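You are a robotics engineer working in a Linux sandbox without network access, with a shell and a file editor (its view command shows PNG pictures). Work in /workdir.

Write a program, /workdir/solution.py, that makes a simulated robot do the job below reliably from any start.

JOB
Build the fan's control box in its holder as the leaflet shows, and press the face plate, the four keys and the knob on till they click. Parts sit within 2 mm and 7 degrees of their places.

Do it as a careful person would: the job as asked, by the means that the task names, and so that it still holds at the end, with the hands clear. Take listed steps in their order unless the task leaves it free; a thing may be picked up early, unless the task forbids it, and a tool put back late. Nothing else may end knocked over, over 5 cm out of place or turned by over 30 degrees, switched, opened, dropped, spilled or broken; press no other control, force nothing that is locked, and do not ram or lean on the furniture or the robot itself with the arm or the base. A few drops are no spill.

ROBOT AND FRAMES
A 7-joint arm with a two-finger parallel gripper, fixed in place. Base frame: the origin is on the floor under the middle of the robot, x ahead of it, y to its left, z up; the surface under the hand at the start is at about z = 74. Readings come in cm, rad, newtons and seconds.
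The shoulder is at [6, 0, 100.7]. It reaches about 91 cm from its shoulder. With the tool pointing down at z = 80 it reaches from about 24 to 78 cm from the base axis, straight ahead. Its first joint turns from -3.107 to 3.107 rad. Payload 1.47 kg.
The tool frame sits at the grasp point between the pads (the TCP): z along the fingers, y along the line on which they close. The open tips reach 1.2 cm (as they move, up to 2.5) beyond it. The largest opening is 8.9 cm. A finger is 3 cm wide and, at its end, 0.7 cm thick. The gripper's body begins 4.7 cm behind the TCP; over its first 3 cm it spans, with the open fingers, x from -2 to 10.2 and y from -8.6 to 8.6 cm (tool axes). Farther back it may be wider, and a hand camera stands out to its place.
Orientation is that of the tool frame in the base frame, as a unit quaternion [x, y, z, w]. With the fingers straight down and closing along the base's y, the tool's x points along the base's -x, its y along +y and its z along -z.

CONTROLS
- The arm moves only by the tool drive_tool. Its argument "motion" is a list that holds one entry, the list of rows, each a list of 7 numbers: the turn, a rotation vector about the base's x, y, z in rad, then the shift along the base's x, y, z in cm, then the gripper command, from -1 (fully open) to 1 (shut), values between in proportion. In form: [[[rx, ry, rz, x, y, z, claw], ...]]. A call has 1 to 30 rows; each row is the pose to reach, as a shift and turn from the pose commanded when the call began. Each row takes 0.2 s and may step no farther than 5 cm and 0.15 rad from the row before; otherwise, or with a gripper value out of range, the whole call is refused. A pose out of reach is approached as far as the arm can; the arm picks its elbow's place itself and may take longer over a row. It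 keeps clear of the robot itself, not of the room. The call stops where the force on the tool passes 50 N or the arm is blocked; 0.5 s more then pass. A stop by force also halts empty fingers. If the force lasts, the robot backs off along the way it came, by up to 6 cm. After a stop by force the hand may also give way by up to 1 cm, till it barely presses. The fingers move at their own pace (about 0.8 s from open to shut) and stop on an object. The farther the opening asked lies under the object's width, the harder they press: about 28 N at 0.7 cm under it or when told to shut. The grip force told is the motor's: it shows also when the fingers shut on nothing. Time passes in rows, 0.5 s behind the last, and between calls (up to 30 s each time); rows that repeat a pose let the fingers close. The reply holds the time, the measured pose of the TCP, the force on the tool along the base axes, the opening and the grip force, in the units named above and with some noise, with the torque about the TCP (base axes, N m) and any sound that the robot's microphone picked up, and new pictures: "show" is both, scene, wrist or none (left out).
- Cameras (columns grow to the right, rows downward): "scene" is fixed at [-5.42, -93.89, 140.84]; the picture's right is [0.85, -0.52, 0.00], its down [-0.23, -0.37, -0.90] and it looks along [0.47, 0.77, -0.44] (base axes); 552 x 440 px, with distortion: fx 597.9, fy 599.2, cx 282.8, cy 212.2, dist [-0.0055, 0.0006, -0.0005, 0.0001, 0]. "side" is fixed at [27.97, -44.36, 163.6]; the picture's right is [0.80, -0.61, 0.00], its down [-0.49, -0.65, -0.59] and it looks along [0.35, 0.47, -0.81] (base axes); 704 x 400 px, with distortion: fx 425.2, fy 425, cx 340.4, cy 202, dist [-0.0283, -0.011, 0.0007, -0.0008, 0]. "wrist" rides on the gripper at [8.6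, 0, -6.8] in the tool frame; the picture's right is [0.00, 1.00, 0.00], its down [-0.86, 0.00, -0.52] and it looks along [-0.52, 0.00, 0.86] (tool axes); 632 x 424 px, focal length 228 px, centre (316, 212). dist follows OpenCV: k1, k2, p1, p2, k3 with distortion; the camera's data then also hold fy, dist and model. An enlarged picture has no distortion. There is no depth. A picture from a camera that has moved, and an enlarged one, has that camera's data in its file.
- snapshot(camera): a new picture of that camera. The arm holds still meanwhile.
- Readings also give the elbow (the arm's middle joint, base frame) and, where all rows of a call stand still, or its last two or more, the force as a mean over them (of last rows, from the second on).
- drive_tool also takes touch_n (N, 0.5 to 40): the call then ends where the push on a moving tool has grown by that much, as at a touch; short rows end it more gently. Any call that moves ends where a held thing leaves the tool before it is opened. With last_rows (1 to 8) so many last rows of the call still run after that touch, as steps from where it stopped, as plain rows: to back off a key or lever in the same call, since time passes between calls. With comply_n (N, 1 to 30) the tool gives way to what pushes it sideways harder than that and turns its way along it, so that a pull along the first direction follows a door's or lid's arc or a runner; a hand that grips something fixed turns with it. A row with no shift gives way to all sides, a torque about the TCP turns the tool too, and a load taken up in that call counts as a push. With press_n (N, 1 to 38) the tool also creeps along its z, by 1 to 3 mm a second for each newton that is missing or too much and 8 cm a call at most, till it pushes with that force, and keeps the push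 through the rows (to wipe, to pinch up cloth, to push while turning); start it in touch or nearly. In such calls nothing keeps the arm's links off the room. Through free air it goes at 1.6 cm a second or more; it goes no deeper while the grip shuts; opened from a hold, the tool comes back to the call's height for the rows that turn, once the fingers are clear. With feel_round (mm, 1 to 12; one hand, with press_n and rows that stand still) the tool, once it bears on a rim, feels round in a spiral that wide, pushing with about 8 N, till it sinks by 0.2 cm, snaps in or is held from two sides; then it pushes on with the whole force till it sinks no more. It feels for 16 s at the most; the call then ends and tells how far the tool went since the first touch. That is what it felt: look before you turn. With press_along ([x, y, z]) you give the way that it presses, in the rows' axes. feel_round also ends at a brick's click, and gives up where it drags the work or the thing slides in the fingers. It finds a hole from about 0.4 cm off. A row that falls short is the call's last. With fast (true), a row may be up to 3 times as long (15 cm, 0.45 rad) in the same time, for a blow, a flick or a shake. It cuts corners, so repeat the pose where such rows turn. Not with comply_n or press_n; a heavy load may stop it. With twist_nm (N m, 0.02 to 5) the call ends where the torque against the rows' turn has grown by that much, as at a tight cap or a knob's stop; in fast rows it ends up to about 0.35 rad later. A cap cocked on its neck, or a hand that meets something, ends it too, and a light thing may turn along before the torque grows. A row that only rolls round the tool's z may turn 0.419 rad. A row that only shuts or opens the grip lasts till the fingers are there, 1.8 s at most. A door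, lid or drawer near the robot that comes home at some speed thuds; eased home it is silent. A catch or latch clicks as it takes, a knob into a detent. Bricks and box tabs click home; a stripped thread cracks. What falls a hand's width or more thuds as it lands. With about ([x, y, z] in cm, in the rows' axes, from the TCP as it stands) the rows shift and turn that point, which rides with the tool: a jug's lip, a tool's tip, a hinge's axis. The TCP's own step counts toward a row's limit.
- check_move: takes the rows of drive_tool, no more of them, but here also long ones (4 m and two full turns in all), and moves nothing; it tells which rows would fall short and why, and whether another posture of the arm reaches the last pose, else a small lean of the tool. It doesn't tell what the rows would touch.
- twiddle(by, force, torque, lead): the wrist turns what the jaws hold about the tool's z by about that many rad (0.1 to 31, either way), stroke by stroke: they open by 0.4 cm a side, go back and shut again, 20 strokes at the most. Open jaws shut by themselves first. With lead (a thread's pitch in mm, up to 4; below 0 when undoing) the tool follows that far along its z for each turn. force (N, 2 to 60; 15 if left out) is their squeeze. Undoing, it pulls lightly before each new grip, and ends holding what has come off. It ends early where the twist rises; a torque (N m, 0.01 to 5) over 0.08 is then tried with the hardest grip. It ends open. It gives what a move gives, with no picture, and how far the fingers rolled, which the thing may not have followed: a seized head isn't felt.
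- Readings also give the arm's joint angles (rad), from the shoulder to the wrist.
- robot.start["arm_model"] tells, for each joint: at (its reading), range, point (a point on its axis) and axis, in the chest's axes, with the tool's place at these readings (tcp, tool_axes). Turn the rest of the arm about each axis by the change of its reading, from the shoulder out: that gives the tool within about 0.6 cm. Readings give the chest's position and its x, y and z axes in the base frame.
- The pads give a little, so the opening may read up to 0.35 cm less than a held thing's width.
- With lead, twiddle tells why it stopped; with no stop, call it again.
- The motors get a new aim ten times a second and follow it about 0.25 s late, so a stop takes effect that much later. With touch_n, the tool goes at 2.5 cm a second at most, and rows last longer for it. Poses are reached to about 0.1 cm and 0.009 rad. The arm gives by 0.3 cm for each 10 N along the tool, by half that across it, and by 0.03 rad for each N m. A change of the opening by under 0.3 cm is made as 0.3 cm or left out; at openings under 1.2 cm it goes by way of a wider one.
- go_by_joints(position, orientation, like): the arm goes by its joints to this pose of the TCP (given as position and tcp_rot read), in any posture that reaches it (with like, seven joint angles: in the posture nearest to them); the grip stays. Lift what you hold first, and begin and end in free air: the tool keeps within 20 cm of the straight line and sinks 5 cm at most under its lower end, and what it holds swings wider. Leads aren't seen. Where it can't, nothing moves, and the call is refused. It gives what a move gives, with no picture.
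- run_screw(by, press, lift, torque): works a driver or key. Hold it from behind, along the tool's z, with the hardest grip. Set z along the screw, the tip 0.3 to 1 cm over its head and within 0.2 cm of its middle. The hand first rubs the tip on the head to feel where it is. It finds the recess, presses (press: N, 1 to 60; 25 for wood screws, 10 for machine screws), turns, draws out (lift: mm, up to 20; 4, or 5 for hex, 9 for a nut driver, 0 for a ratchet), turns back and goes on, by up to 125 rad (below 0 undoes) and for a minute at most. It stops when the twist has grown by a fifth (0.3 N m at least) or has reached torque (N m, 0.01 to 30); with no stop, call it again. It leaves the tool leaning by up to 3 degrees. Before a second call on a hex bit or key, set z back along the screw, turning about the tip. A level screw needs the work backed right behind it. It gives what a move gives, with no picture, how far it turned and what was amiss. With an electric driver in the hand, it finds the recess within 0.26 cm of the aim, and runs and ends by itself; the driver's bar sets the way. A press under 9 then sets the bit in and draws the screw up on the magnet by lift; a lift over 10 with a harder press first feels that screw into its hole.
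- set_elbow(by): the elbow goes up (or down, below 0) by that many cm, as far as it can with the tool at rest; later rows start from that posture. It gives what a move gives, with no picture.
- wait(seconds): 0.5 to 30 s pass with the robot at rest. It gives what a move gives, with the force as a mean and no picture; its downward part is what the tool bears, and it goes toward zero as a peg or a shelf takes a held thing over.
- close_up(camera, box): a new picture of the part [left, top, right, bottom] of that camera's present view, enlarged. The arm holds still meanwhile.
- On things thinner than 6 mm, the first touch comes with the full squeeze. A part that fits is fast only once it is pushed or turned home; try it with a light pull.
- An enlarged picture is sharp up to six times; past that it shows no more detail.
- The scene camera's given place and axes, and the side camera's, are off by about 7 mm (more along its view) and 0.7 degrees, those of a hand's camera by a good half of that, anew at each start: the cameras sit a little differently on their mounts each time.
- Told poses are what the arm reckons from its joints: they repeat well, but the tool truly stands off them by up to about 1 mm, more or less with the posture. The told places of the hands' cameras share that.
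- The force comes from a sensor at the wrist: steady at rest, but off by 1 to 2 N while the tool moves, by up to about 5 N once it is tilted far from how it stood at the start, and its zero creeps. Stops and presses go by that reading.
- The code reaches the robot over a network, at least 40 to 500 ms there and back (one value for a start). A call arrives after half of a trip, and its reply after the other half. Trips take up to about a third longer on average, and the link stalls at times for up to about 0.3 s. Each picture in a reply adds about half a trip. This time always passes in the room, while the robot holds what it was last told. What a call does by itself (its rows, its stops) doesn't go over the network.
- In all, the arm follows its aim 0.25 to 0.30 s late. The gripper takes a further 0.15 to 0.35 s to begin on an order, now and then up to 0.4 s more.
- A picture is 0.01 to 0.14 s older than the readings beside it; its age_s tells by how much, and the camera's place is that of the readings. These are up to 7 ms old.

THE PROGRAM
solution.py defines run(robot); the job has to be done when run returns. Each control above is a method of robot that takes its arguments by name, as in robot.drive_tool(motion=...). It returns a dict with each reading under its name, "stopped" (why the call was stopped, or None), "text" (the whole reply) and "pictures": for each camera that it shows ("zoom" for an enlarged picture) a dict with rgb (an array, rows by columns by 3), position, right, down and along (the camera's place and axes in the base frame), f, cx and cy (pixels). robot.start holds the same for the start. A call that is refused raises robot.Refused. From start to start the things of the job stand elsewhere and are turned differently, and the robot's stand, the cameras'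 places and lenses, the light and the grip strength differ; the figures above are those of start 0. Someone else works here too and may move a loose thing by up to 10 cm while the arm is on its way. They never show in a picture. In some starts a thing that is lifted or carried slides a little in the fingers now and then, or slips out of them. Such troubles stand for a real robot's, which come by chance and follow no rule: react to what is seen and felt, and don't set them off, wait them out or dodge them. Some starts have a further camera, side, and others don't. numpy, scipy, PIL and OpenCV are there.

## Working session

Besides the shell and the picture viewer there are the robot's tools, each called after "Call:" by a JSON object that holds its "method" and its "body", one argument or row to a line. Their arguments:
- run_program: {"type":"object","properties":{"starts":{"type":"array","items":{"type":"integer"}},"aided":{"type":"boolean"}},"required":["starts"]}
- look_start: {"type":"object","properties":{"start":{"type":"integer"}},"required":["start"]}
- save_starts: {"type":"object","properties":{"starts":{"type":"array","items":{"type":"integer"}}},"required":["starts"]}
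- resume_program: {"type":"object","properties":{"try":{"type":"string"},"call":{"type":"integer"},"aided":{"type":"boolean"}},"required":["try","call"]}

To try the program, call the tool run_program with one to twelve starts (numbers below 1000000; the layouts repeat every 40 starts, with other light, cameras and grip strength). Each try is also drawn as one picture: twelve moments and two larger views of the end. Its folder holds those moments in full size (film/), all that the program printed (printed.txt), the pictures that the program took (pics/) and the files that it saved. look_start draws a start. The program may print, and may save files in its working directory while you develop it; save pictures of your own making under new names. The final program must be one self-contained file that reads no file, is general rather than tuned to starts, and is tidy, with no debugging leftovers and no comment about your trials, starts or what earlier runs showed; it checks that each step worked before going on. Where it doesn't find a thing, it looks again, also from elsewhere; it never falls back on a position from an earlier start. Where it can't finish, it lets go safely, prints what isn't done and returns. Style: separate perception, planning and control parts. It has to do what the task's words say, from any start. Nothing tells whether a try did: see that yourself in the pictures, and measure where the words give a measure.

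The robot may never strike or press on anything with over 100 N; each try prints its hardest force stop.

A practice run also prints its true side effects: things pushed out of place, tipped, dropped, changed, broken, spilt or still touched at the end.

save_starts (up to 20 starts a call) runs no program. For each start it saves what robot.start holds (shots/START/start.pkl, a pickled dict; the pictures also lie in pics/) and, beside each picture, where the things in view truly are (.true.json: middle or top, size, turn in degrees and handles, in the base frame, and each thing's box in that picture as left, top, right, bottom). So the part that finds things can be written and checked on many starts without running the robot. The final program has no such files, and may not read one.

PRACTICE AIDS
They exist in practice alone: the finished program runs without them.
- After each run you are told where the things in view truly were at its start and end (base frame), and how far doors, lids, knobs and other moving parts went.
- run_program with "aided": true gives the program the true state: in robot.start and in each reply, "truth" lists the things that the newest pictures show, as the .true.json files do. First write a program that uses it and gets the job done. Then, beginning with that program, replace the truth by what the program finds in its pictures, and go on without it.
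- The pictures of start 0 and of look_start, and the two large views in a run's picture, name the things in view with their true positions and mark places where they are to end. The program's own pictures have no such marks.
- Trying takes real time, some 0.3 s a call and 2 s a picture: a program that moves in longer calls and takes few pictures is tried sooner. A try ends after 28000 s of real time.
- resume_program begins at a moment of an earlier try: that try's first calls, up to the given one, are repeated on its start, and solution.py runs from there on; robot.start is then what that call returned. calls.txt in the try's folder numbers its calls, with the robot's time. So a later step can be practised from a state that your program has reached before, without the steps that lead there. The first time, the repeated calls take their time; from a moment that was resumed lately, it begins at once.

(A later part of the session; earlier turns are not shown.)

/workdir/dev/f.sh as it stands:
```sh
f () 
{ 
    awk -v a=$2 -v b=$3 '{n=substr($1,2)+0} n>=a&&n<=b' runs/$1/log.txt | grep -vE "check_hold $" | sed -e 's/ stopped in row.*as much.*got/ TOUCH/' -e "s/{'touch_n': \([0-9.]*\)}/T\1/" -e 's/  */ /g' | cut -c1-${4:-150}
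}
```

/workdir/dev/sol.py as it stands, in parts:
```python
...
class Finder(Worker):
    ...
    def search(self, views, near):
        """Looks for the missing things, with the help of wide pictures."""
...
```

```bash
cd /workdir; cat src/35_recognising.py; cat src/20_fitting.py
```

```text
# ======================================================================================
# Perception: close looks
# ======================================================================================

def colour_fits(thing, pose, view, maps):
    """Whether the picture, by its maps of tints, shows the thing's colour where the pose puts it."""
    outside = np.ones(view.rgb.shape[:2], np.float32)
    for low, high in thing.shape.bounds:
        low = low + 2.1 * UP * (thing.kind == 'lamp' and low[2] == 0)     # only its upper end is orange
        cover(outside, view, apply(pose, corners(low + 0.05, high - 0.05)))
    inside = (outside == 0) & (Survey.open_part(view, None) > 0)
    if not inside.any():
        return False
    if thing.kind == 'key':
        # Glare washes out a key's top, but its rim keeps the colour.
        shares = {tint: maps[tint][inside].mean() for tint in ('red', 'yellow', 'blue')}
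        shares['white'] = min(0.08, 0.5 * maps['white'][inside].mean())
        return max(shares, key=shares.get) == thing.tint and shares[thing.tint] > 0.05
    if thing.kind == 'lamp':
        return maps['orange'][inside].mean() > 0.1
    if thing.kind in RACKED and maps[thing.tint][inside].mean() < 0.03:     # an empty slot has the same outline
        return False
    return maps['bare'][inside].mean() < 0.45


def turned_guesses(thing, guess):
    """The poses to try for a thing that the survey has placed roughly."""
    period = thing.symmetry
    if period == 0:
        yaws = [0.0]
    elif thing.shape.size[0] < 5:
        yaws = np.arange(0, period, 7.5 * DEG)
    else:
        yaws = np.add.outer(np.arange(0, period - 0.1, np.pi), np.arange(-4, 5) * 1.5 * DEG).ravel()
    return [spun(guess, yaw, thing.shape.middle) for yaw in yaws]


def recognise(thing, guesses, view, others, span, maps):
    """The best level fit of the thing to one picture, from guesses that are good to within span, or None."""
    poses = scan(thing.shape, guesses, [view], span, others)[:4]
    if thing.symmetry > np.pi:
        poses += [spun(pose, np.pi, thing.shape.middle) for pose in poses[:2]]
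    fits = [refine(thing.shape, pose, [view], FLAT, others, 0.2) for pose in poses]
    fits.sort(key=lambda fit: -fit.strength)
    return next((fit for fit in fits if fit.strength > 0.25 and colour_fits(thing, fit.pose, view, maps)), None)


def reconcile(shape, pose, first, second, others):
    """Carries a fit to a first picture over to a second, and takes out the arm's own error between the two."""
    ray = apply(pose, shape.middle) - first.camera[:3, 3]
    aside = unit(np.cross(ray, (second.camera - first.camera)[:3, 3]))
    steps = lattice(np.arange(-5, 6) * 0.04, np.arange(-5, 6) * 0.03, [0.0])
    moves = steps @ np.array([ray / ray[2], aside, UP])
    best = (rate(shape, pose, moves, [second], others, 0.03) - 0.3 * np.abs(steps[:, 1])).argmax()
    first.told = shift(*(steps[best, 1] * aside)) @ first.told
    return shift(*moves[best]) @ pose


def evidence(view, thing, known, table):
    """Per pixel, from 1 to -1: whether it shows the thing, or else the table or one of the known things."""
    maps = tints(view, table)

    def looks_like(what):
        return np.max([maps[tint] for tint in (what.tint, *SHEENS.get(what.kind, ()))], 0)

    tinted, glare = looks_like(thing), maps['glare'] * (1 - maps[thing.tint])
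    own = np.maximum(maps['any'] * (0.7 - 0.6 * maps['black']), tinted)     # what is black may be its shadow
    backdrop, leaflet = maps['bare'], None
    for other in known:
        if other.kind == 'leaflet':
            leaflet = other.pose
            continue
        clear = np.ones(own.shape, np.float32)
        for low, high in other.shape.bounds:
            cover(clear, view, apply(other.pose, corners(low - 0.15, high + 0.15)))
        if not clear.all():
            own = np.where(clear, own, tinted)
            backdrop = np.maximum(backdrop, (1 - clear) * np.maximum(looks_like(other), glare))
    return ((own - backdrop) * Survey.open_part(view, leaflet)).astype(np.float32)


class Outlines:
    """Finds a part in any pose by laying its outline on maps of evidence from several sides."""

    def __init__(self, shape, views, maps, spot, span, floor):
        self.shape, self.views, self.floor = shape, views, floor
        self.grain = max(0.08, np.linalg.norm(shape.size) / 70)
        self.scales = [self.grain / view.pixel_size(spot) for view in views]
        self.maps = [cv2.resize(picture, None, fx=1 / scale, fy=1 / scale, interpolation=cv2.INTER_AREA)
                     for picture, scale in zip(maps, self.scales)]
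        line = np.arange(-span, span, 1.2 * self.grain)
        self.centres = lattice(spot[0] + line, spot[1] + line, floor + np.arange(0.15, 6.5, 1.2 * self.grain))
        blurred = [cv2.GaussianBlur(picture, (0, 0), 0.2 * shape.size.min() / self.grain + 1) for picture in self.maps]
        seen = np.mean([picture[cells] for picture, cells in zip(blurred, self.locate())], 0)
        self.centres = self.centres[seen > 0.1]
        self.cells = self.locate()

    def locate(self):
        """Where the centres show in each map."""
        return [tuple(np.clip((view.project(self.centres) + 0.5) / scale, 0, np.array(picture.shape[::-1]) - 1)
                      .astype(int).T[::-1]) for view, scale, picture in zip(self.views, self.scales, self.maps)]

    def best_place(self, rotation, near):
        """For the part so turned: the most evidence that it covers (in square cm), the turn, and the centre for it."""
        offsets = rotation.apply((self.shape.corners - self.shape.middle) * (1 - 0.8 * self.grain / self.shape.size))
        covered = np.where(self.centres[:, 2] + offsets[:, 2].min() < self.floor - 0.1, -np.inf, 0)
        for view, scale, picture, cells in zip(self.views, self.scales, self.maps, self.cells):
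            outline = (view.project(near + offsets) - view.project(near)) / scale
            half = np.abs(outline).max(0).astype(int) + 5
            kernel = np.zeros(2 * half[::-1] + 1, np.float32)
            cv2.fillConvexPoly(kernel, cv2.convexHull(((outline + half) * 16).astype(np.int32)), 1, shift=4)
            # Anything but bare table in a band round the outline speaks against it.
            band, doubt = cv2.dilate(kernel, np.ones((9, 9))) - cv2.dilate(kernel, np.ones((3, 3))), 0.3 * kernel.sum()
            kernel -= doubt * band / band.sum()
            covered += cv2.filter2D(picture, -1, kernel, borderType=cv2.BORDER_CONSTANT)[cells] - doubt
        return covered.max() * self.grain ** 2 / len(self.views), rotation, self.centres[covered.argmax()]

    def distinct(self, tries, count):
        """The best tries whose boxes differ."""
        box, kept = corners(-self.shape.size / 2, self.shape.size / 2), []
        for entry in sorted(tries, key=lambda entry: -entry[0]):
            points = entry[1].apply(box) + entry[2]
            if all(np.linalg.norm(points[:, None] - other, axis=2).min(1).max() > 4 * self.grain for _, other in kept):
                kept.append((entry, points))
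                if len(kept) == count:
                    break
        return [entry for entry, _ in kept]

    def poses(self):
        """The likeliest poses, each with the evidence that it covers."""
        if not len(self.centres):
            return []
        dice = np.random.default_rng(0)
        level = [(turn(z=yaw) @ aligning(face, UP))[:3, :3] for face in np.eye(3) for yaw in np.arange(30) * 6 * DEG]
        turns = [*Rotation.from_matrix(level), *Rotation.from_quat(dice.normal(size=(900, 4)))]
        near = np.median(self.centres, 0)
        tries = [self.best_place(rotation, near) for rotation in turns]
        for count, spread in ((36, 9 * DEG), (20, 5 * DEG), (12, 2.5 * DEG)):
            tries = [max((self.best_place(Rotation.from_rotvec(step) * rotation, centre)
                          for step in [np.zeros(3), *dice.normal(0, spread, (14, 3))]), key=lambda entry: entry[0])
                     for _, rotation, centre in self.distinct(tries, count)]
        return [(covered, shift(*centre) @ turn(*rotation.as_rotvec()) @ shift(*-self.shape.middle))
                for covered, rotation, centre in self.distinct(tries, 6) if covered > 0]


def recognise_fallen(thing, outlines, scene):
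    """The best fit of the thing in any pose to the views of the outlines, or None."""
    shape, views, rated = thing.shape, outlines.views, []
    tries = outlines.poses()
    for (covered, rough), flip in product(tries, FLIPS.get(thing.kind, (0 * UP, X))):
        moved = replace(thing, pose=shape.flipped(rough, flip))
        others = scene.hiding(moved, thing)
        for reach in (3 * outlines.grain, 0.12):
            moved.pose = thing.right_way_up(refine(shape, moved.pose, views, FREE, others, reach).pose)
        may_lean = thing.kind == 'key' or scene.touching(moved, thing)
        options = [(-0.06 if may_lean else -0.3, moved.pose)]
        rest = resting(moved.pose, shape, scene.ledges(moved, thing))
        if slant_of(moved.pose) < 20 * DEG and abs(shape.bottom(rest) - shape.bottom(shape.levelled(moved.pose))) < 0.4:
            options.append((0.0, refine(shape, rest, views, LEVEL, others).pose))
        for bonus, pose in options:
            if scene.possible(thing, pose):
                fits = [refine(shape, pose, [view], ARM_ERROR, others, 0.08) for view in views]
                fit = Fit(pose, *np.mean([(fit.support, fit.strength, fit.detail) for fit in fits], 0))
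                rated.append((fit.merit + bonus + covered / tries[0][0], fit))
    return max(rated, key=lambda entry: entry[0], default=(0, None))[1]


def rivet_evidence(thing, view, others):
    """How much more silvery a picture is where the pose puts the rivets than where they would be the other way up."""
    pose, eye = refine(thing.shape, thing.pose, [view], ARM_ERROR, others, 0.1).pose, view.camera[:3, 3]
    red, blue, _ = chroma(view.rgb)
    face, around = np.sign(apply(inv(pose), eye)[1]) * thing.shape.high[1], np.array([-0.08, 0, 0.08])
    silver = []
    for height in (RIVET_Z, thing.shape.middle[2], thing.shape.size[2] - RIVET_Z):
        points = apply(pose, lattice(np.add.outer(RIVETS[thing.kind], around).ravel(), [face], height + around))
        for other, where in [(view.hand, view.tool), *others]:
            points = points[~other.hides(apply(inv(where), eye), apply(inv(where), points))]
        columns, rows = np.clip(view.project(points), 0, view.size - 1).astype(int).T
        silver.append((blue - red)[rows, columns].mean() if len(points) else np.nan)
    here, there = np.nan_to_num(np.array(silver[::2]) - silver[1], nan=0.2)     # a hidden place may have them
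    return here - there


def sight_holder(view, guess):
    """The holder's pose in a picture whose camera may be off its told place by a centimetre or so."""
    holder = SHAPES['holder']
    ray = guess[:3, 3] - view.camera[:3, 3]

    def guesses(pose, depths, yaws):
        return [shift(*(ray / ray[2] * depth)) @ pose @ turn(z=yaw * DEG) for depth, yaw in product(depths, yaws)]

    rough = scan(holder, guesses(guess, np.arange(-2, 2.1, 0.5), np.arange(-4, 4.1, 2)), [view], 2.6, step=0.2)[0]
    fits = []
    for pose in scan(holder, guesses(rough, np.arange(-1.5, 1.6, 0.25), (-1, 0, 1)), [view], 0.9, step=0.09)[:6]:
        for reach in (0.3, 0.15):
            fit = refine(holder, pose, [view], UNCALIBRATED, reach=reach)
            pose = fit.pose
        fits.append(fit)
    return max(fits, key=lambda fit: fit.strength)


def resting(pose, shape, heights):
    """The pose without its slant, on the nearest of the heights."""
    level = shape.levelled(pose)
    return shape.on(level, min(heights, key=lambda height: abs(height - shape.bottom(level))))


def pinpoint(thing, views, others, heights):
    """The exact pose from views that differ by a shift of the hand: at rest on one of the heights, or leaning."""
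    shape = thing.visible
    loose = refine(shape, reconcile(shape, thing.pose, *views, others), views, FREE, others, 0.15)
    if (sunk := min(heights) - thing.shape.bottom(loose.pose)) > 0.15:
        ray = apply(loose.pose, shape.middle) - views[-1].camera[:3, 3]
        loose = refine(shape, shift(*(sunk * ray / ray[2])) @ loose.pose, views, LEVEL, others, 0.1)
    level, rest = shape.levelled(loose.pose), resting(loose.pose, thing.shape, heights)
    flat = refine(shape, level, views, LEVEL, others, 0.1, rest)
    leaning = slant_of(loose.pose) > 1.5 * DEG or abs(level[2, 3] - rest[2, 3]) > 0.25
    margin = 0.05 if slant_of(thing.pose) < 3 * DEG else -0.03     # in favour of what was seen before
    return loose if leaning and loose.strength > flat.strength + margin else flat


def squared_up(thing, found, planned):
    """A grasped thing's pose in the tool frame, given that the fingers centre it and turn it flush."""
    middle = thing.shape.middle
    x, _, z = apply(found, middle) - apply(planned, middle)
    return nudged(planned, np.array([x, 0, z, 0, rotation_of(found @ inv(planned))[1], 0]), middle)


def follow_slide(shape, hold, view, others, widely):
    """A held thing's pose in the tool frame: it may have sunk between the pads and turned about them."""
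    others = [(other, inv(view.tool) @ pose) for other, pose in others]
    view = view.in_hand()
    pinch = np.clip(apply(inv(hold), (0, 0, tip_reach(view.gap) - 0.6)), shape.low, shape.high)
    rough = hold
    if widely:
        moves = lattice(np.arange(-8, 9) * 0.05, [0.0], np.arange(-8, 19) * 0.05)
        step = min(2 * DEG, 0.08 / np.linalg.norm(shape.corners - pinch, axis=1).max())
        rated = []
        for pitch in np.arange(-round(14 * DEG / step), round(14 * DEG / step) + 1) * step:
            pose = nudged(hold, pitch * np.eye(6)[4], pinch)
            scores = rate(shape.creased(), pose, moves, [view], others, 0.05) - np.abs(moves) @ (0.25, 0, 0.1)
            rated.append((scores.max() - 0.3 * abs(pitch), shift(*moves[scores.argmax()]) @ pose))
        rough = max(rated, key=lambda entry: entry[0])[1]
    slid = refine(shape, rough, [view], SLID, others, 0.1, hold, pinch).pose
    # One camera hardly sees a move along its line of sight, so only a move across it counts as a slide.
    before, after = (view.project(apply(pose, shape.corners)) for pose in (hold, slid))
    return slid if np.abs(after - before).max() * view.pixel_size(apply(hold, pinch)) > 0.12 else hold


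def sits_at(thing, view, others, slack):
    """Whether the picture shows the thing at its pose, or up to slack above that, rather than near there."""
    line = np.arange(-17, 18) * 0.04
    moves = lattice(line, line, np.arange(0, slack + 0.05, 0.1))
    off = np.linalg.norm(moves[:, :2], axis=1)
    best = (rate(thing.shape.creased(), thing.pose, moves, [view], others, 0.04) - 0.15 * off).argmax()
    fit = refine(thing.shape, shift(*moves[best]) @ thing.pose, [view], LEVEL, others, 0.1)
    return off[best] < 0.21 and fit.support > 0.4
< truncated lines 260-280 >
..., size = self.frame.pixels(local), self.frame.size
        border = margin * self.frame.f / max(local[:, 2].min(), 5)
        low, high = np.clip(spots.min(0) - border, 0, size), np.clip(spots.max(0) + border, 0, size)
        half = size / 2 * np.clip(((high - low) / size).max(), 1 / 6, 0.9)
        middle = np.clip((low + high) / 2, half, size - half)
        box = [int(round(value)) for value in (*(middle - half), *(middle + half))]
        return self.view(self.robot.close_up(camera='wrist', box=box), 'zoom')
# ======================================================================================
# Perception: pictures, and fitting the models to their edges
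# ======================================================================================

EDGE_SPACING = 5.0      # pixels between the points at which an edge is looked for


class View:
    """A picture of the wrist camera.  mount is how the camera sits off its told place."""

    def __init__(self, picture, tool, gap, mount):
        self.rgb = np.asarray(picture['rgb'])
        self.f = picture['f']
        self.centre = np.array([picture['cx'], picture['cy']])
        self.size = np.array(self.rgb.shape[1::-1])
        self.told = shift(*picture['position'])
        axes = np.column_stack([picture['right'], picture['down'], picture['along']])
        self.told[:3, :3] = Rotation.from_matrix(axes).as_matrix()
        self.tool, self.gap = tool, gap
        self.hand = hand_shape(round(gap, 1))
        self.mount = mount
        self.cache = {}

    @property
    def camera(self):
        return self.told @ self.mount

    def in_hand(self):
        """The same picture, with the tool frame as its world."""
        view = copy.copy(self)
        view.told, view.tool = inv(self.tool) @ self.told, np.eye(4)
        return view

    def pixels(self, points):
        """Where points given in the camera's frame show."""
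        return self.centre + self.f * points[..., :2] / np.maximum(points[..., 2:], 0.5)

    def project(self, points):
        return self.pixels(apply(inv(self.camera), points))

    def pixel_size(self, point):
        return max(apply(inv(self.camera), point)[2], 8.0) / self.f

    def gradients(self, blur):
        if blur not in self.cache:
            tone = cv2.GaussianBlur(np.sqrt(self.rgb.astype(np.float32) + 4), (0, 0), blur)
            gain = blur / 8
            self.cache[blur] = cv2.Sobel(tone, -1, 1, 0, scale=gain), cv2.Sobel(tone, -1, 0, 1, scale=gain)
        return self.cache[blur]

    def edge_maps(self, scale):
        """For eight directions, how clearly each pixel of the shrunk picture lies on such an edge."""
        if ('maps', scale) not in self.cache:
            small = cv2.resize(np.sqrt(self.rgb.astype(np.float32) + 4), None, fx=1 / scale, fy=1 / scale,
                               interpolation=cv2.INTER_AREA)
            small = cv2.GaussianBlur(small, (0, 0), 0.8)
            gx, gy = cv2.Sobel(small, -1, 1, 0, scale=1 / 8), cv2.Sobel(small, -1, 0, 1, scale=1 / 8)
            across = [np.linalg.norm(gx * np.float32(np.cos(a)) + gy * np.float32(np.sin(a)), axis=2)
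                      for a in np.arange(8) * np.pi / 8]
            maps = [np.maximum(across[k] - across[(k + 4) % 8], 0) for k in range(8)]
            self.cache['maps', scale] = np.array([m / (m + 0.25) for m in maps])
        return self.cache['maps', scale]


def visible_edges(view, shape, pose, others=(), spacing=EDGE_SPACING):
    """Points along the shape's visible edges: in its frame, in the picture, their edges' normals and numbers."""
    to_camera = inv(view.camera) @ pose
    eye = inv(to_camera)[:3, 3]
    edges = shape.edges(eye)
    ends = view.pixels(apply(to_camera, edges))
    run = ends[:, 1] - ends[:, 0]
    length = np.linalg.norm(run, axis=1) + 1e-9
    total = np.cumsum(np.minimum(length, 1500))
    marks = np.arange(spacing / 2, total[-1], spacing)
    which = np.searchsorted(total, marks)
    part = ((total[which] - marks) / np.minimum(length, 1500)[which])[:, None]
    points = edges[which, 0] * part + edges[which, 1] * (1 - part)
    normals = run[which][:, ::-1] * (-1, 1) / length[which, None]
    spots = view.pixels(apply(to_camera, points))
    keep = np.flatnonzero(((spots > 4) & (spots < view.size - 5)).all(1))
    keep = keep[~shape.hides(eye, points[keep])]
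    if shape is not view.hand:
        others = [(view.hand, view.tool), *others]
    for other, where in others:
        to_other = inv(where) @ pose
        keep = keep[~other.hides(apply(to_other, eye), apply(to_other, points[keep]))]
    return points[keep], spots[keep], normals[keep], which[keep]


def balanced(normals):
    """Shares for edge points that give the few across a long thing a say against the many along it."""
    bins = np.round(np.arctan2(normals[:, 1], normals[:, 0]) / (np.pi / 8)).astype(int) % 8
    counts = np.bincount(bins, minlength=8)
    shares = (counts + (np.roll(counts, 1) + np.roll(counts, -1)) / 2 + 3)[bins] ** -0.6
    return bins, shares / shares.sum()


@dataclass
class Matches:
    """Model points of one view, with the picture's edges found next to them."""
    view: View
    points: np.ndarray
    spots: np.ndarray
    normals: np.ndarray
    weights: np.ndarray
    shares: np.ndarray      # of all model points, found or not
    clarity: np.ndarray
    tried: int

    def misses(self, to_camera):
        return ((self.view.pixels(apply(to_camera, self.points)) - self.spots) * self.normals).sum(1)


def match_edges(view, shape, pose, others, radius):
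    """Looks across each visible model edge, radius pixels either way, for the picture's edge."""
    points, spots, normals, edges = visible_edges(view, shape, pose, others)
    if len(points) == 0:
        return Matches(view, points, spots, normals, *np.zeros((3, 0)), 0)
    steps = np.arange(-radius - 1, radius + 2)
    grid = (spots[:, None] + steps[:, None] * normals[:, None]).astype(np.float32)
    gx, gy = (cv2.remap(g, grid, None, cv2.INTER_LINEAR) for g in view.gradients(1.1))
    nx, ny = normals[:, 0, None, None], normals[:, 1, None, None]
    across = np.linalg.norm(gx * nx + gy * ny, axis=2)
    along = np.linalg.norm(gx * ny - gy * nx, axis=2)[:, 1:-1]
    here = across[:, 1:-1]
    peaks = (here >= across[:, :-2]) & (here > across[:, 2:]) & (here > 0.07) & (here > 1.5 * along)
    merit = peaks * np.sqrt(here) * np.exp(-2 * (steps[1:-1] / (radius + 1)) ** 2)
    rows, best = np.arange(len(points)), merit.argmax(1)
    left, top, right = (across[rows, best + k] for k in range(3))
    offset = steps[best + 1] + 0.5 * (left - right) / np.minimum(left - 2 * top + right, -1e-9)
    found = merit[rows, best] > 0
    # The points of an edge share their errors, so each edge counts as about one measurement.
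    noise = 0.4 + 0.012 / view.pixel_size(apply(pose, shape.middle))
    clarity = np.minimum(top / 0.3, 1)
    weights = clarity * min(1.5 * len(set(edges)), 30) / len(points) / noise ** 2
    return Matches(view, points[found], (spots + offset[:, None] * normals)[found], normals[found],
                   weights[found], balanced(normals)[1][found], clarity[found], len(points))


def solve(misses, weights, start, sigma, tolerance):
    """Robust least squares for misses(x), with x expected within sigma of zero."""
    base = misses(start)
    slopes = np.column_stack([(misses(start + 1e-5 * axis) - base) / 1e-5 for axis in np.eye(len(start))])
    prior = 1 / np.square(sigma)
    step = np.zeros(len(start))
    for round_ in range(7):
        width = tolerance * (2 if round_ < 2 else 1)
        trust = weights / (1 + ((base + slopes @ step) / width) ** 2) ** 2
        step = -np.linalg.solve(slopes.T @ (slopes * trust[:, None]) + np.diag(prior),
                                slopes.T @ (trust * base) + prior * start)
    return start + step


@dataclass
class Fit:
    pose: np.ndarray
    support: float      # the share of the model's edges that the pictures confirm, in the worst view
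    strength: float     # the same over all views, with faint edges counting less
    detail: float       # the length of the edges that there are to see

    @property
    def merit(self):
        """For choosing between poses: one that shows fewer edges fits more easily."""
        return self.strength + 0.15 * np.log(self.detail)


def assess(shape, pose, views, others=()):
    shares, strengths, detail = [], [], 1.0
    for view in views:
        pixel = view.pixel_size(apply(pose, shape.middle))
        allowed = 1.0 + 0.02 / pixel
        found = match_edges(view, shape, pose, others, int(allowed) + 2)
        detail += found.tried * EDGE_SPACING * pixel / len(views)
        if found.tried >= 12:
            close = np.abs(found.misses(inv(view.camera) @ pose)) < allowed
            shares.append(found.shares[close].sum())
            strengths.append((found.shares * found.clarity)[close].sum())
    return Fit(pose, min(shares, default=0.0), np.mean(strengths or [0.0]), detail)


def refine(shape, pose, views, sigma, others=(), reach=0.15, expected=None, pivot=None):
    """Fits the pose to the edges within reach (cm) of it; sigma is its spread about the expected pose."""
    expected = pose if expected is None else expected
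    pivot = shape.middle if pivot is None else pivot
    state = np.r_[apply(pose, pivot) - apply(expected, pivot), rotation_of(pose @ inv(expected))]
    for share in (1, 0.7, 0.5, 0.3, 0.2, 0.15):
        radii = [int(np.clip(share * reach / view.pixel_size(apply(pose, shape.middle)), 3, 30)) for view in views]
        found = [match_edges(view, shape, pose, others, radius) for view, radius in zip(views, radii)]
        if sum(len(m.points) for m in found) < 8:
            break
        to_cameras = [inv(view.camera) for view in views]

        def misses(x):
            moved = nudged(expected, x, pivot)
            return np.concatenate([m.misses(to_camera @ moved) for m, to_camera in zip(found, to_cameras)])

        tolerance = np.concatenate([np.full(len(m.points), 0.4 * radius) for m, radius in zip(found, radii)])
        state = solve(misses, np.concatenate([m.weights for m in found]), state, sigma, tolerance)
        pose = nudged(expected, state, pivot)
    return assess(shape, pose, views, others)


def rate(shape, pose, moves, views, others, grain):
    """For each small shift of the pose, how well the shape's edges lie on the pictures', to about grain (cm)."""
    scores = []
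    for view in views:
        scale = max(1, int(round(grain / view.pixel_size(apply(pose, shape.middle)))))
        points, spots, normals, _ = visible_edges(view, shape, pose, others, 3.0 * scale)
        if len(points) < 8:
            continue
        thin = slice(None, None, max(1, len(points) // 120))
        world, spots, normals = apply(pose, points[thin]), spots[thin], normals[thin]
        slopes = np.stack([(view.project(world + 0.1 * axis) - spots) / 0.1 for axis in np.eye(3)], 1)
        maps = view.edge_maps(scale)
        at = ((spots[:, None] + 0.5 + moves @ slopes) / scale).astype(np.int32)
        bins, shares = balanced(normals)
        scores.append(shares @ maps[bins[:, None], np.clip(at[..., 1], 0, maps.shape[1] - 1),
                                    np.clip(at[..., 0], 0, maps.shape[2] - 1)])
    return np.mean(scores, 0) if scores else np.zeros(len(moves))


def scan(shape, poses, views, span, others=(), step=0.07):
    """Slides each pose over a level square of +-span; gives the best of each, best first."""
    line = np.arange(-round(span / step), round(span / step) + 1) * step
    moves = lattice(line, line, [0.0])
    ranked = []
    for pose in poses:
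        scores = rate(shape, pose, moves, views, others, step)
        ranked.append((scores.max(), shift(*moves[scores.argmax()]) @ pose))
    return [pose for _, pose in sorted(ranked, key=lambda entry: -entry[0])]


# How far a pose may be off what is expected: shifts along x, y, z, then turns about them.
FLAT = np.array([1, 1, 0.003, 0.0005, 0.0005, 0.3])         # it rests squarely at a known height
LEVEL = np.array([1, 1, 0.04, 0.001, 0.001, 0.3])           # the same, allowing for the arm's own error
FREE = np.array([1, 1, 0.3, 0.1, 0.1, 0.3])                 # it may lean on something
ARM_ERROR = np.array([0.05, 0.05, 0.05, 0.002, 0.002, 0.002])   # only the arm's own error
UNCALIBRATED = np.array([1, 1, 1, 0.015, 0.015, 0.3])       # the camera's own place is still unknown
GRIPPED = np.array([0.08, 0.04, 0.003, 0.002, 0.002, 0.005])  # in the tool frame: just grasped
SLID = np.array([0.15, 0.03, 0.15, 0.003, 0.04, 0.005])      # in the tool frame: it may have slid


def calibrate(holder_views, holder_poses, hand_views):
    """The camera's mount and the holder's fit that agree best with all views of holder and fingers."""
    holder = SHAPES['holder']
    start = place(*holder_poses[0][:3, 3], yaw_of(holder_poses[0]))
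    # The unknowns: the mount, the holder's pose, and the arm's own small error in each view of the holder.
    sigma = np.array([0.4, 0.4, 1.0, 0.008, 0.008, 0.008, 2, 2, 2, 0.001, 0.001, 0.1]
                     + [0.02, 0.02, 0.015, 0.0005, 0.0005, 0.0005] * len(holder_views))

    def unpack(x):
        pose = nudged(start, x[6:12], holder.middle)
        seen = [nudged(pose, error, holder.middle) for error in x[12:].reshape(-1, 6)]
        return shift(*x[:3]) @ turn(*x[3:6]), pose, seen

    def adjust(state, poses, on_hand, tolerances):
        on_holder = [match_edges(view, holder, pose, (), 3) for view, pose in zip(holder_views, poses)]

        def misses(x):
            mount, _, seen = unpack(x)
            return np.concatenate([m.misses(inv(m.view.told @ mount) @ pose) for m, pose in zip(on_holder, seen)]
                                  + [m.misses(inv(m.view.told @ mount)) for m in on_hand])

        for tolerance in tolerances:
            state = solve(misses, np.concatenate([m.weights for m in on_holder + on_hand]), state, sigma, tolerance)
        for view in holder_views + hand_views:
            view.mount = unpack(state)[0]
        return state

    def fingers(view):
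        view = view.in_hand()
        view.hand = finger_edges(view.gap)
        rough = scan(view.hand, [shift(z=z) for z in np.arange(-3, 4) * 0.1], [view], 0.5, step=0.04)[0]
        options = []
        for gap in view.gap + np.arange(-4, 5) * 0.04:
            view.hand = finger_edges(gap)
            options.append((refine(view.hand, rough, [view], UNCALIBRATED, reach=0.08), view.hand))
        fit, view.hand = max(options, key=lambda option: option[0].strength)
        return match_edges(view, view.hand, fit.pose, (), 2)

    state = adjust(np.zeros(len(sigma)), holder_poses, [], (60, 20, 6, 2))
    on_hand = [fingers(view) for view in hand_views]
    for tolerances in ((20, 6, 2), (1.5,), (1.5,)):
        state = adjust(state, unpack(state)[2], on_hand, tolerances)
    mount, pose, _ = unpack(state)
    return mount, assess(holder, pose, holder_views)
```

```bash
cd /workdir; . dev/f.sh; f 033_start42 330 382 220; tail -30 runs/033_start42/printed.txt
```

```text
[330] TRUTH clockwork timer off(tool) [-0.02 0.04 0.19] yaw 56.0 tilt 0
[330] fit#260 follow_slide timer v[330] (0.003,0.000,-3.706|-180.00 t-0.0,-0.7) s0.74/0.74
[330] fit#261 locate_base case v[330] (55.972,13.088,75.077|-90.17) s0.77/0.77
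[331] drive 3 [56.0, 7.22, 80.23] [0.707, 0.707, 0.0, -0.003] F [-0.4, 0.8, -1.2] gap 4.31 
[332] drive 3 [56.01, 7.35, 80.21] [0.71, 0.704, -0.002, 0.003] F [-0.1, 0.4, -1.4] gap 4.31 
[333] drive 12 T6 [56.01, 7.31, 79.33] F [-0.1, 0.4, -0.4] gap 4.31 TOUCH
[334] drive 1 [55.99, 7.3, 79.33] F [-0.2, 0.3, -0.6] gap 4.96 
[335] in_seat metal timer x5.8 timer 0.0
[336] fit#262 locate_base case v[336] (55.992,13.053,75.078|-90.10) s0.87/0.87
[336] fit#263 sits_at timer v[336] (56.003,7.264,75.511|88.95) s0.72/0.72
[336] SEAT timer True [ 0.04 -0.04 0. ] 0.72
[338] fit#264 locate_base case v[338] (55.991,13.062,75.078|-90.03) s0.90/0.90
[338] fit#265 sits_at timer v[338] (56.008,7.274,75.510|89.91) s0.83/0.82
[338] SEAT timer True [0.04 0.04 0. ] 0.83
[338] = in_seat True
[338] STATE 11 call 338 cpu 35 t 677.2 MB 369
[338] build_in orange lamp x2.5
[338] pick lamp grasp(-0.450,0.000,4.888|180.00) w0.9 o2.3
[339] drive 1 [49.01, 6.25, 86.39] F [-0.2, 0.6, -1.0] gap 2.36 
[339] look_over lamp (64.035,-2.548,78.964|-175.43)
[341] fit#266 look_over lamp v[341] (64.518,-2.531,74.076|4.59) s0.87/0.84
[343] drive 7 T5 [64.05, -2.59, 80.57] F [-0.1, 0.4, -0.6] gap 2.36 
[344] fit#267 pinpoint lamp v[341, 344] (64.515,-2.544,74.135|3.68 t-0.4,-0.0) s0.88/0.89
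[344] fit#268 pinpoint lamp v[341, 344] (64.513,-2.525,74.123|4.02) s0.87/0.89
[344] = look_over True
[344] lower_round lamp grasp(-0.450,0.000,4.888|180.00) w0.9 o2.3
[345] drive 3 [64.09, -2.56, 80.57] [1.0, 0.031, 0.002, -0.001] F [-0.1, 0.5, -0.9] gap 2.36 
[346] drive 8 T3 [64.07, -2.51, 79.02] F [-0.4, 0.3, -0.5] gap 2.36 
[346] = lower_round True
[347] drive 1 [64.07, -2.52, 79.03] F [-0.3, 0.4, -0.7] gap 0.91 
[348] fit#269 pick lamp v[348] (-0.474,0.010,-4.906|-180.00 t-0.0,0.1) s0.71/0.67
[349] insert orange lamp x2.5
[351] TRUTH orange pilot lamp off(tool) [-0.04 -0.05 0.1 ] yaw -50.0 tilt 1
[351] fit#270 follow_slide lamp v[351] (-0.387,0.030,-4.953|179.99 t0.0,-0.7) s0.76/0.74
[353] drive 10 T5 [55.92, 10.07, 81.94] F [-0.3, 0.6, -0.5] gap 0.91 
[354] TRUTH orange pilot lamp off(tool) [-0.02 0.06 0.13] yaw -50.0 tilt 1
[354] fit#271 follow_slide lamp v[354] (-0.537,0.028,-4.885|179.99 t0.0,-0.1) s0.62/0.61
[354] fit#272 locate_base case v[354] (55.998,13.030,75.078|-90.07) s0.79/0.78
[355] drive 3 [55.99, 10.09, 81.72] [0.705, 0.709, -0.001, 0.003] F [-0.4, 0.8, -0.7] gap 0.91 
[356] drive 14 T6 [56.04, 10.07, 80.43] F [-0.6, 0.5, -0.3] gap 0.91 TOUCH
[357] drive 1 [56.04, 10.07, 80.42] F [-0.6, 0.4, -0.8] gap 1.48 
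[358] in_seat orange lamp x2.5 lamp 0.0
[359] fit#273 locate_base case v[359] (56.036,13.027,75.079|-89.95) s0.79/0.78
[359] fit#274 sits_at lamp v[359] (56.097,10.548,75.483|92.06) s0.77/0.77
[359] SEAT lamp True [0.04 0. 0. ] 0.77
[361] fit#275 locate_base case v[361] (56.011,13.039,75.079|-89.91) s0.93/0.91
[361] fit#276 sits_at lamp v[361] (56.044,10.533,75.494|92.29) s1.00/1.00
[361] SEAT lamp True [0.04 0. 0. ] 1.0
[361] = in_seat True
[361] STATE 12 call 361 cpu 37 t 722.0 MB 369
[361] build_in grey plate x0.0
[361] pick plate grasp(-3.000,0.000,2.526|180.00) w5.8 o7.2
[362] drive 1 [49.14, 9.03, 85.26] F [-0.4, 0.7, -0.9] gap 7.2 
[362] look_over plate (60.237,44.968,76.602|-88.61)
[364] fit#277 look_over plate v[364] (60.163,47.972,74.077|91.32) s0.95/0.95
[366] drive 11 T5 [60.24, 44.87, 78.12] F [-0.4, 0.8, -0.8] gap 7.2 
[367] fit#278 pinpoint plate v[364, 367] (60.185,47.987,74.132|91.32 t0.0,0.3) s0.94/0.95
[367] fit#279 pinpoint plate v[364, 367] (60.189,47.986,74.126|91.33) s0.95/0.94
[367] = look_over True
[367] lower_round plate grasp(-3.000,0.000,2.526|180.00) w5.8 o7.2
[368] drive 3 [60.19, 45.03, 78.13] [0.698, 0.716, 0.002, -0.001] F [-0.4, 0.6, -0.8] gap 7.2 
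[369] drive 7 T3 [60.28, 44.99, 76.66] F [-0.5, 0.6, -0.9] gap 7.2 
[369] = lower_round True
[370] drive 1 [60.3, 44.99, 76.67] F [-0.4, 0.8, -0.7] gap 5.79 
[371] fit#280 pick plate v[371] (-2.996,-0.000,-2.532|179.91 t0.0,0.3) s0.94/0.93
[372] insert grey plate x0.0
[375] TRUTH grey face plate off(tool) [-0.12 -0. 0.12] yaw -90.0 tilt 0
[375] fit#281 follow_slide plate v[375] (-2.917,-0.013,-2.531|179.91 t-0.0,0.3) s0.93/0.90
[375] SLIDE plate [-0.08 -0.01 -0. ] -0.0
[375] fit#282 locate_base holder v[375] (56.390,13.153,74.077|-89.97) s0.81/0.81
[377] drive 3 T5 [56.44, 16.08, 82.77] [0.709, -0.705, -0.001, -0.004] F [-0.3, 0.8, -1.3] gap 5.79 
[378] TRUTH grey face plate off(tool) [-0.02 0.08 0.17] yaw -89.0 tilt 0
[378] fit#283 follow_slide plate v[378] (-2.907,0.020,-2.555|179.99 t0.0,0.4) s0.96/0.94
[379] drive 3 [56.26, 16.03, 82.4] [0.709, -0.705, -0.001, -0.004] F [-0.2, 0.9, -1.3] gap 5.79 
[380] drive 3 [56.42, 16.1, 82.41] [-0.706, 0.708, 0.003, -0.002] F [-0.4, 0.8, -1.3] gap 5.79 
[381] drive 26 T6 [56.46, 16.09, 80.7] F [-0.3, 0.8, -0.6] gap 5.79 TOUCH
Stopped, as the plate was not found.  Not built in: plate, blue key, yellow key, white key, red key, knob
```

```bash
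cd /workdir; grep -n "locate_base" runs/033_start42/log.txt | cut -c1-160
```

```text
118:[86]   fit#147 locate_base holder v[86] (56.021,13.009,74.076|-90.21) s0.94/0.94
124:[92]   fit#148 locate_base holder v[92] (56.023,13.049,74.077|-90.14) s0.87/0.85
127:[94]   fit#150 locate_base holder v[94] (56.025,13.014,74.077|-90.15) s0.95/0.93
153:[110]   fit#158 locate_base case v[110] (56.072,13.016,75.077|-90.09) s0.82/0.82
158:[115]   fit#159 locate_base case v[115] (56.074,13.018,75.077|-90.09) s0.82/0.81
161:[117]   fit#161 locate_base case v[117] (56.104,12.984,75.077|-90.11) s0.93/0.92
187:[133]   fit#169 locate_base case v[133] (56.072,13.001,75.077|-90.17) s0.82/0.82
192:[138]   fit#170 locate_base case v[138] (56.089,13.030,75.077|-90.10) s0.81/0.80
195:[140]   fit#172 locate_base case v[140] (56.100,12.978,75.077|-90.08) s0.93/0.92
221:[156]   fit#180 locate_base case v[156] (56.081,13.007,75.077|-90.14) s0.79/0.79
226:[161]   fit#181 locate_base case v[161] (56.076,13.086,75.077|-90.14) s0.80/0.78
229:[163]   fit#183 locate_base case v[163] (56.074,13.035,75.077|-90.11) s0.91/0.90
255:[179]   fit#191 locate_base case v[179] (56.096,13.082,75.077|-90.11) s0.69/0.68
260:[184]   fit#192 locate_base case v[184] (56.073,13.110,75.077|-90.13) s0.77/0.76
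263:[186]   fit#194 locate_base case v[186] (56.082,13.069,75.078|-90.11) s0.92/0.90
291:[204]   fit#202 locate_base case v[204] (56.058,13.104,75.078|-90.21) s0.69/0.69
296:[209]   fit#203 locate_base case v[209] (56.088,13.075,75.078|-90.14) s0.70/0.69
299:[211]   fit#205 locate_base case v[211] (56.105,13.078,75.078|-90.08) s0.90/0.89
325:[227]   fit#213 locate_base case v[227] (56.075,13.027,75.078|-89.98) s0.89/0.87
330:[232]   fit#214 locate_base case v[232] (56.090,13.045,75.077|-90.16) s0.91/0.89
333:[234]   fit#216 locate_base case v[234] (56.087,13.001,75.078|-90.14) s0.98/0.97
359:[250]   fit#224 locate_base case v[250] (56.083,13.017,75.077|-89.99) s0.83/0.81
365:[254]   fit#226 locate_base case v[254] (56.072,13.045,75.077|-89.98) s0.84/0.82
371:[258]   fit#228 locate_base case v[258] (56.063,13.069,75.077|-89.97) s0.81/0.80
376:[263]   fit#229 locate_base case v[263] (55.972,13.054,75.076|-90.16) s0.86/0.85
379:[265]   fit#231 locate_base case v[265] (55.959,13.040,75.076|-90.13) s0.86/0.85
405:[281]   fit#239 locate_base case v[281] (55.931,13.048,75.076|-90.14) s0.88/0.88
411:[287]   fit#240 locate_base case v[287] (55.953,13.049,75.076|-90.15) s0.95/0.94
414:[289]   fit#242 locate_base case v[289] (55.950,13.054,75.076|-90.11) s0.87/0.87
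441:[306]   fit#250 locate_base case v[306] (55.959,13.229,75.076|-90.20) s0.58/0.58
447:[312]   fit#251 locate_base case v[312] (55.972,13.092,75.077|-90.25) s0.78/0.77
450:[314]   fit#253 locate_base case v[314] (55.972,13.082,75.077|-90.04) s0.79/0.78
476:[330]   fit#261 locate_base case v[330] (55.972,13.088,75.077|-90.17) s0.77/0.77
482:[336]   fit#262 locate_base case v[336] (55.992,13.053,75.078|-90.10) s0.87/0.87
485:[338]   fit#264 locate_base case v[338] (55.991,13.062,75.078|-90.03) s0.90/0.90
511:[354]   fit#272 locate_base case v[354] (55.998,13.030,75.078|-90.07) s0.79/0.78
516:[359]   fit#273 locate_base case v[359] (56.036,13.027,75.079|-89.95) s0.79/0.78
519:[361]   fit#275 locate_base case v[361] (56.011,13.039,75.079|-89.91) s0.93/0.91
543:[375]   fit#282 locate_base holder v[375] (56.390,13.153,74.077|-89.97) s0.81/0.81
568:[397]   fit#287 locate_base holder v[397] (56.569,13.189,74.077|-89.91) s0.51/0.47
571:[399]   fit#289 locate_base holder v[399] (56.701,12.987,74.077|-90.23) s0.61/0.60
```

```bash
cd /workdir; python3 dev/show.py 033_start42 282 282r 287 287r 289 289r c=2 s=600
```

```text
(no output)
```

View /workdir/v/m.png

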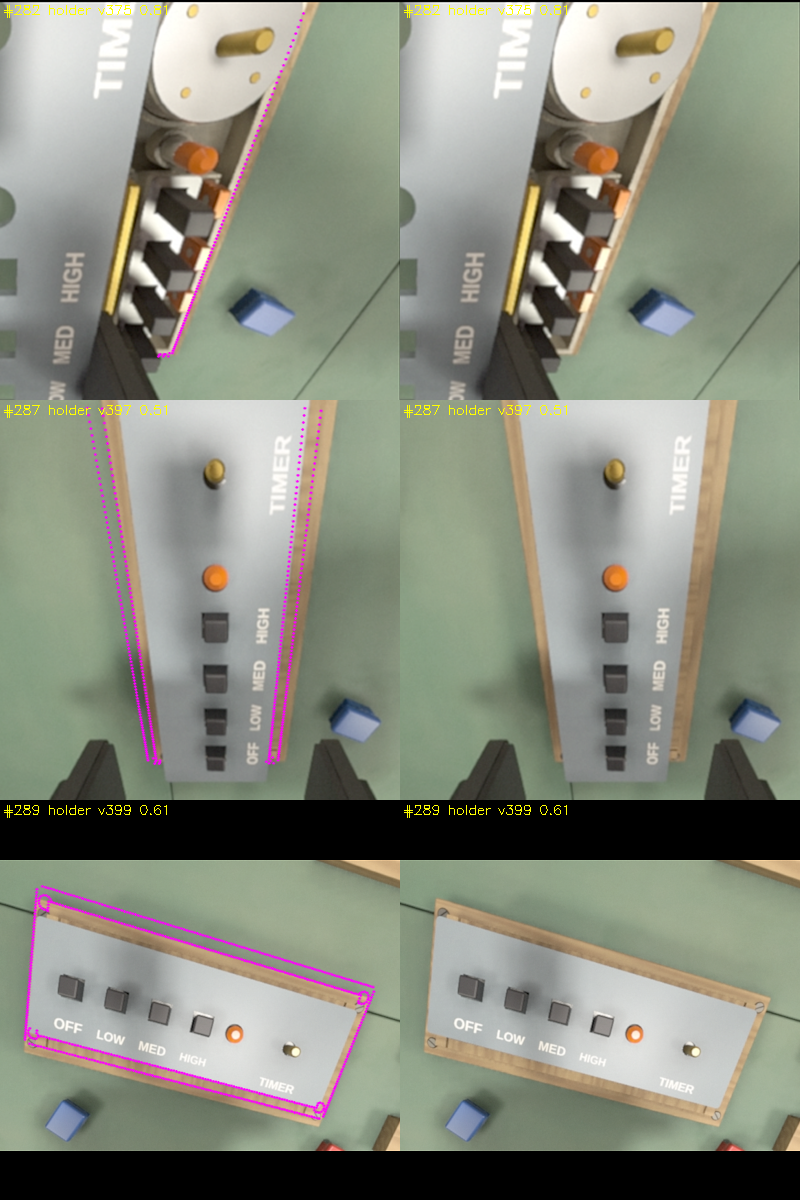

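```bash
cd /workdir; grep -n "def leaflet_steps" -A42 src/*.py | cut -d- -f3- | cut -c1-130; cat > /tmp/lb.py <<'E'
import glob,re,numpy as np
for d in sorted(glob.glob('runs/0[23]*')):
    try: L=open(d+'/log.txt').read().splitlines()
    except: continue
    first={}; out=[]; cur=''
    for l in L:
        m=re.search(r'build_in (\w+ \w+)',l)
        if m: cur=m.group(1).split()[1]
        m=re.search(r'fit#(\d+) locate_base (\w+) v\[\d+\] \(([-\d.]+),([-\d.]+),[-\d.]+\|([-\d.]+).*s([\d.]+)/',l)
        if m:
            k=m.group(2); p=np.array([float(m.group(3)),float(m.group(4))]); first.setdefault(k,[]).append((p,m.group(1),cur,m.group(6)))
    for k,v in first.items():
        med=np.median([p for p,*_ in v[:3]] if k=='holder' else [p for p,*_ in v],0)
        bad=[f'#{n}{c}{np.round(p-med,2)}s{s}' for p,n,c,s in v if np.abs(p-med).max()>0.14]
        if bad: out.append(k+': '+' '.join(bad[:6]))
    if first: print(d[5:],sum(map(len,first.values())),*out)
E
python3 /tmp/lb.py | cut -c1-330
```

```text
src/40_planning.py:250:def leaflet_steps():
    """The steps as the leaflet shows them."""
    def across(offsets, tips):
        return [(yaw, x, 0, tips) for x in offsets for yaw in (0, np.pi)]

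    middle = (0, 1.5, -1.5, 3, -3)
    steps = [Step('case', 'cream', 'holder', shift(z=HOLDER_FLOOR), 0.8, across(middle, 0.92))]
    steps += [Step('stem', 'black', 'case', shift(x, 0, CASE_FLOOR), 1.2, [(0, 0, 0, 2.3)]) for x in STEM_X]
    steps += [Step('bar', 'steel', 'case', shift(-3, 0, CASE_TOP), 2.8, across((0, 1.2, -1.2, 2.4, -2.4), 0.04))]
    steps += [Step('contact', 'orange', 'case', shift(x, CONTACT_Y, CASE_FLOOR), 0.9, [(-np.pi / 2, 0, -1.15, 1.3)])
              for x in STEM_X[:3]]
    ends = [(0, 5.1, 0, 1.58), (np.pi, -5.1, 0, 1.58)]
    steps += [Step('rail', 'yellow', 'case', shift(-3, RAIL_Y, CASE_FLOOR), 0.6, ends),
              Step('timer', 'metal', 'case', shift(TIMER_X, 0, CASE_FLOOR), 0.7, across((0,), 1.35)),
              Step('lamp', 'orange', 'case', shift(LAMP_X, 0, CASE_FLOOR), 1.0, across((0.45,), 2.4)),
              Step('plate', 'grey', 'holder', shift(z=HOLDER_FLOOR + CASE_TOP), 2.9, across(middle, 0.4), True)]
    steps += [Step('key', tint, 'plate', shift(x, 0, 2.05), 0.75, [(0, -0.4, 0, 0.55)], True)
              for tint, x in zip(('blue', 'yellow', 'white', 'red'), STEM_X)]
    return steps + [Step('knob', 'black', 'plate', shift(TIMER_X, 0, 1.85), 1.05, across((0,), 0.4), True)]


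@dataclass
class Grasp:
    tool: np.ndarray            # the tool's pose in the part's frame
    width: float
    opening: float
    seat_turn: float = 0.0      # by how much the part's frame is turned once it is seated
    up: tuple = (0, 0, 1)       # the direction of its own that is to be up if it is set down
    flush: bool = True          # whether the pads lie flat on it


def width_across(thing, yaw):
    if thing.symmetry == 0:
        return thing.shape.size[0]
    return abs(np.sin(yaw)) * thing.shape.size[0] + abs(np.cos(yaw)) * thing.shape.size[1]


def like_turns(thing):
    """The turns about its z that leave a part as it was."""
    return np.arange(0, 2 * np.pi - 0.01, thing.symmetry or 15 * DEG)


def widest_opening(scene, thing, pose, width):
021_start2 18
021_start5 17
021_start6 2
021_start8 18
021_start9 18
026_start0 26 plate: #363key[-0.02 -0.17]s0.72
026_start10 50 case: #155stem[1.76 1.86]s0.85 #165stem[1.77 1.89]s0.86 #175stem[1.77 1.88]s0.84 #185stem[1.77 1.88]s0.74 #195bar[1.76 1.88]s0.74 #205contact[1.72 1.87]s0.81
026_start4 52 case: #363plate[0.17 0.02]s0.89 #380plate[0.15 0.01]s1.00 #414plate[0.2  0.02]s0.86 #448plate[0.16 0.03]s1.00 #451plate[0.2  0.01]s0.86 #502plate[-0.24  0.02]s1.00
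026_start6 53 case: #525stem[1.34 1.38]s0.83 #541stem[1.32 1.4 ]s0.85 #557stem[1.33 1.4 ]s0.83 #658stem[1.31 1.39]s0.73 #661stem[1.3  1.34]s0.82 #664stem[1.32 1.38]s0.82
026_start7 45 case: #166stem[0.66 0.62]s0.82 #169stem[0.66 0.64]s0.86 #172stem[0.65 0.62]s0.85 #206stem[0.64 0.62]s0.82 #216stem[0.63 0.62]s0.85 #226stem[0.61 0.62]s0.82
027_start11 52
027_start15 49
027_start5 54 case: #191stem[0.04 0.15]s0.69
027_start7 49
028_start15 49 case: #247contact[-0.02  0.15]s0.72
028_start4 52
028_start6 52
028_start7 49
028_start9 40 case: #247contact[-0.17 -0.04]s0.87 #257contact[-0.2  -0.02]s0.63 #320plate[-0.17 -0.22]s0.00
029_start0 54
029_start10 54
029_start12 56 plate: #2514key[ 0.05 -0.15]s0.70
029_start13 59 case: #620stem[ 0.01 -0.18]s0.73
029_start14 53 holder: #1176plate[0.13 0.15]s0.77 case: #472bar[0.14 0.04]s0.80 #473bar[0.15 0.07]s0.80 #773contact[-0.14  0.06]s0.86
029_start16 51
030_start15 54
030_start17 53
030_start18 48 holder: #1809plate[-0.15  0.1 ]s0.52
030_start19 54
030_start7 51
030_start9 52
031_start14 54
031_start16 51
031_start18 51 holder: #1376plate[-0.19  0.06]s0.50
031_start7 56
031_start9 71 plate: #4039knob[-0.02 -0.16]s0.91
032_start9 3
033_start41 56
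033_start42 41 holder: #282plate[0.37 0.14]s0.81 #287plate[0.55 0.18]s0.51 #289plate[ 0.68 -0.03]s0.61 case: #239contact[-0.14  0.  ]s0.88 #250rail[-0.11  0.18]s0.58
033_start43 54
033_start48 54
033_start51 54
033_start53 56
```

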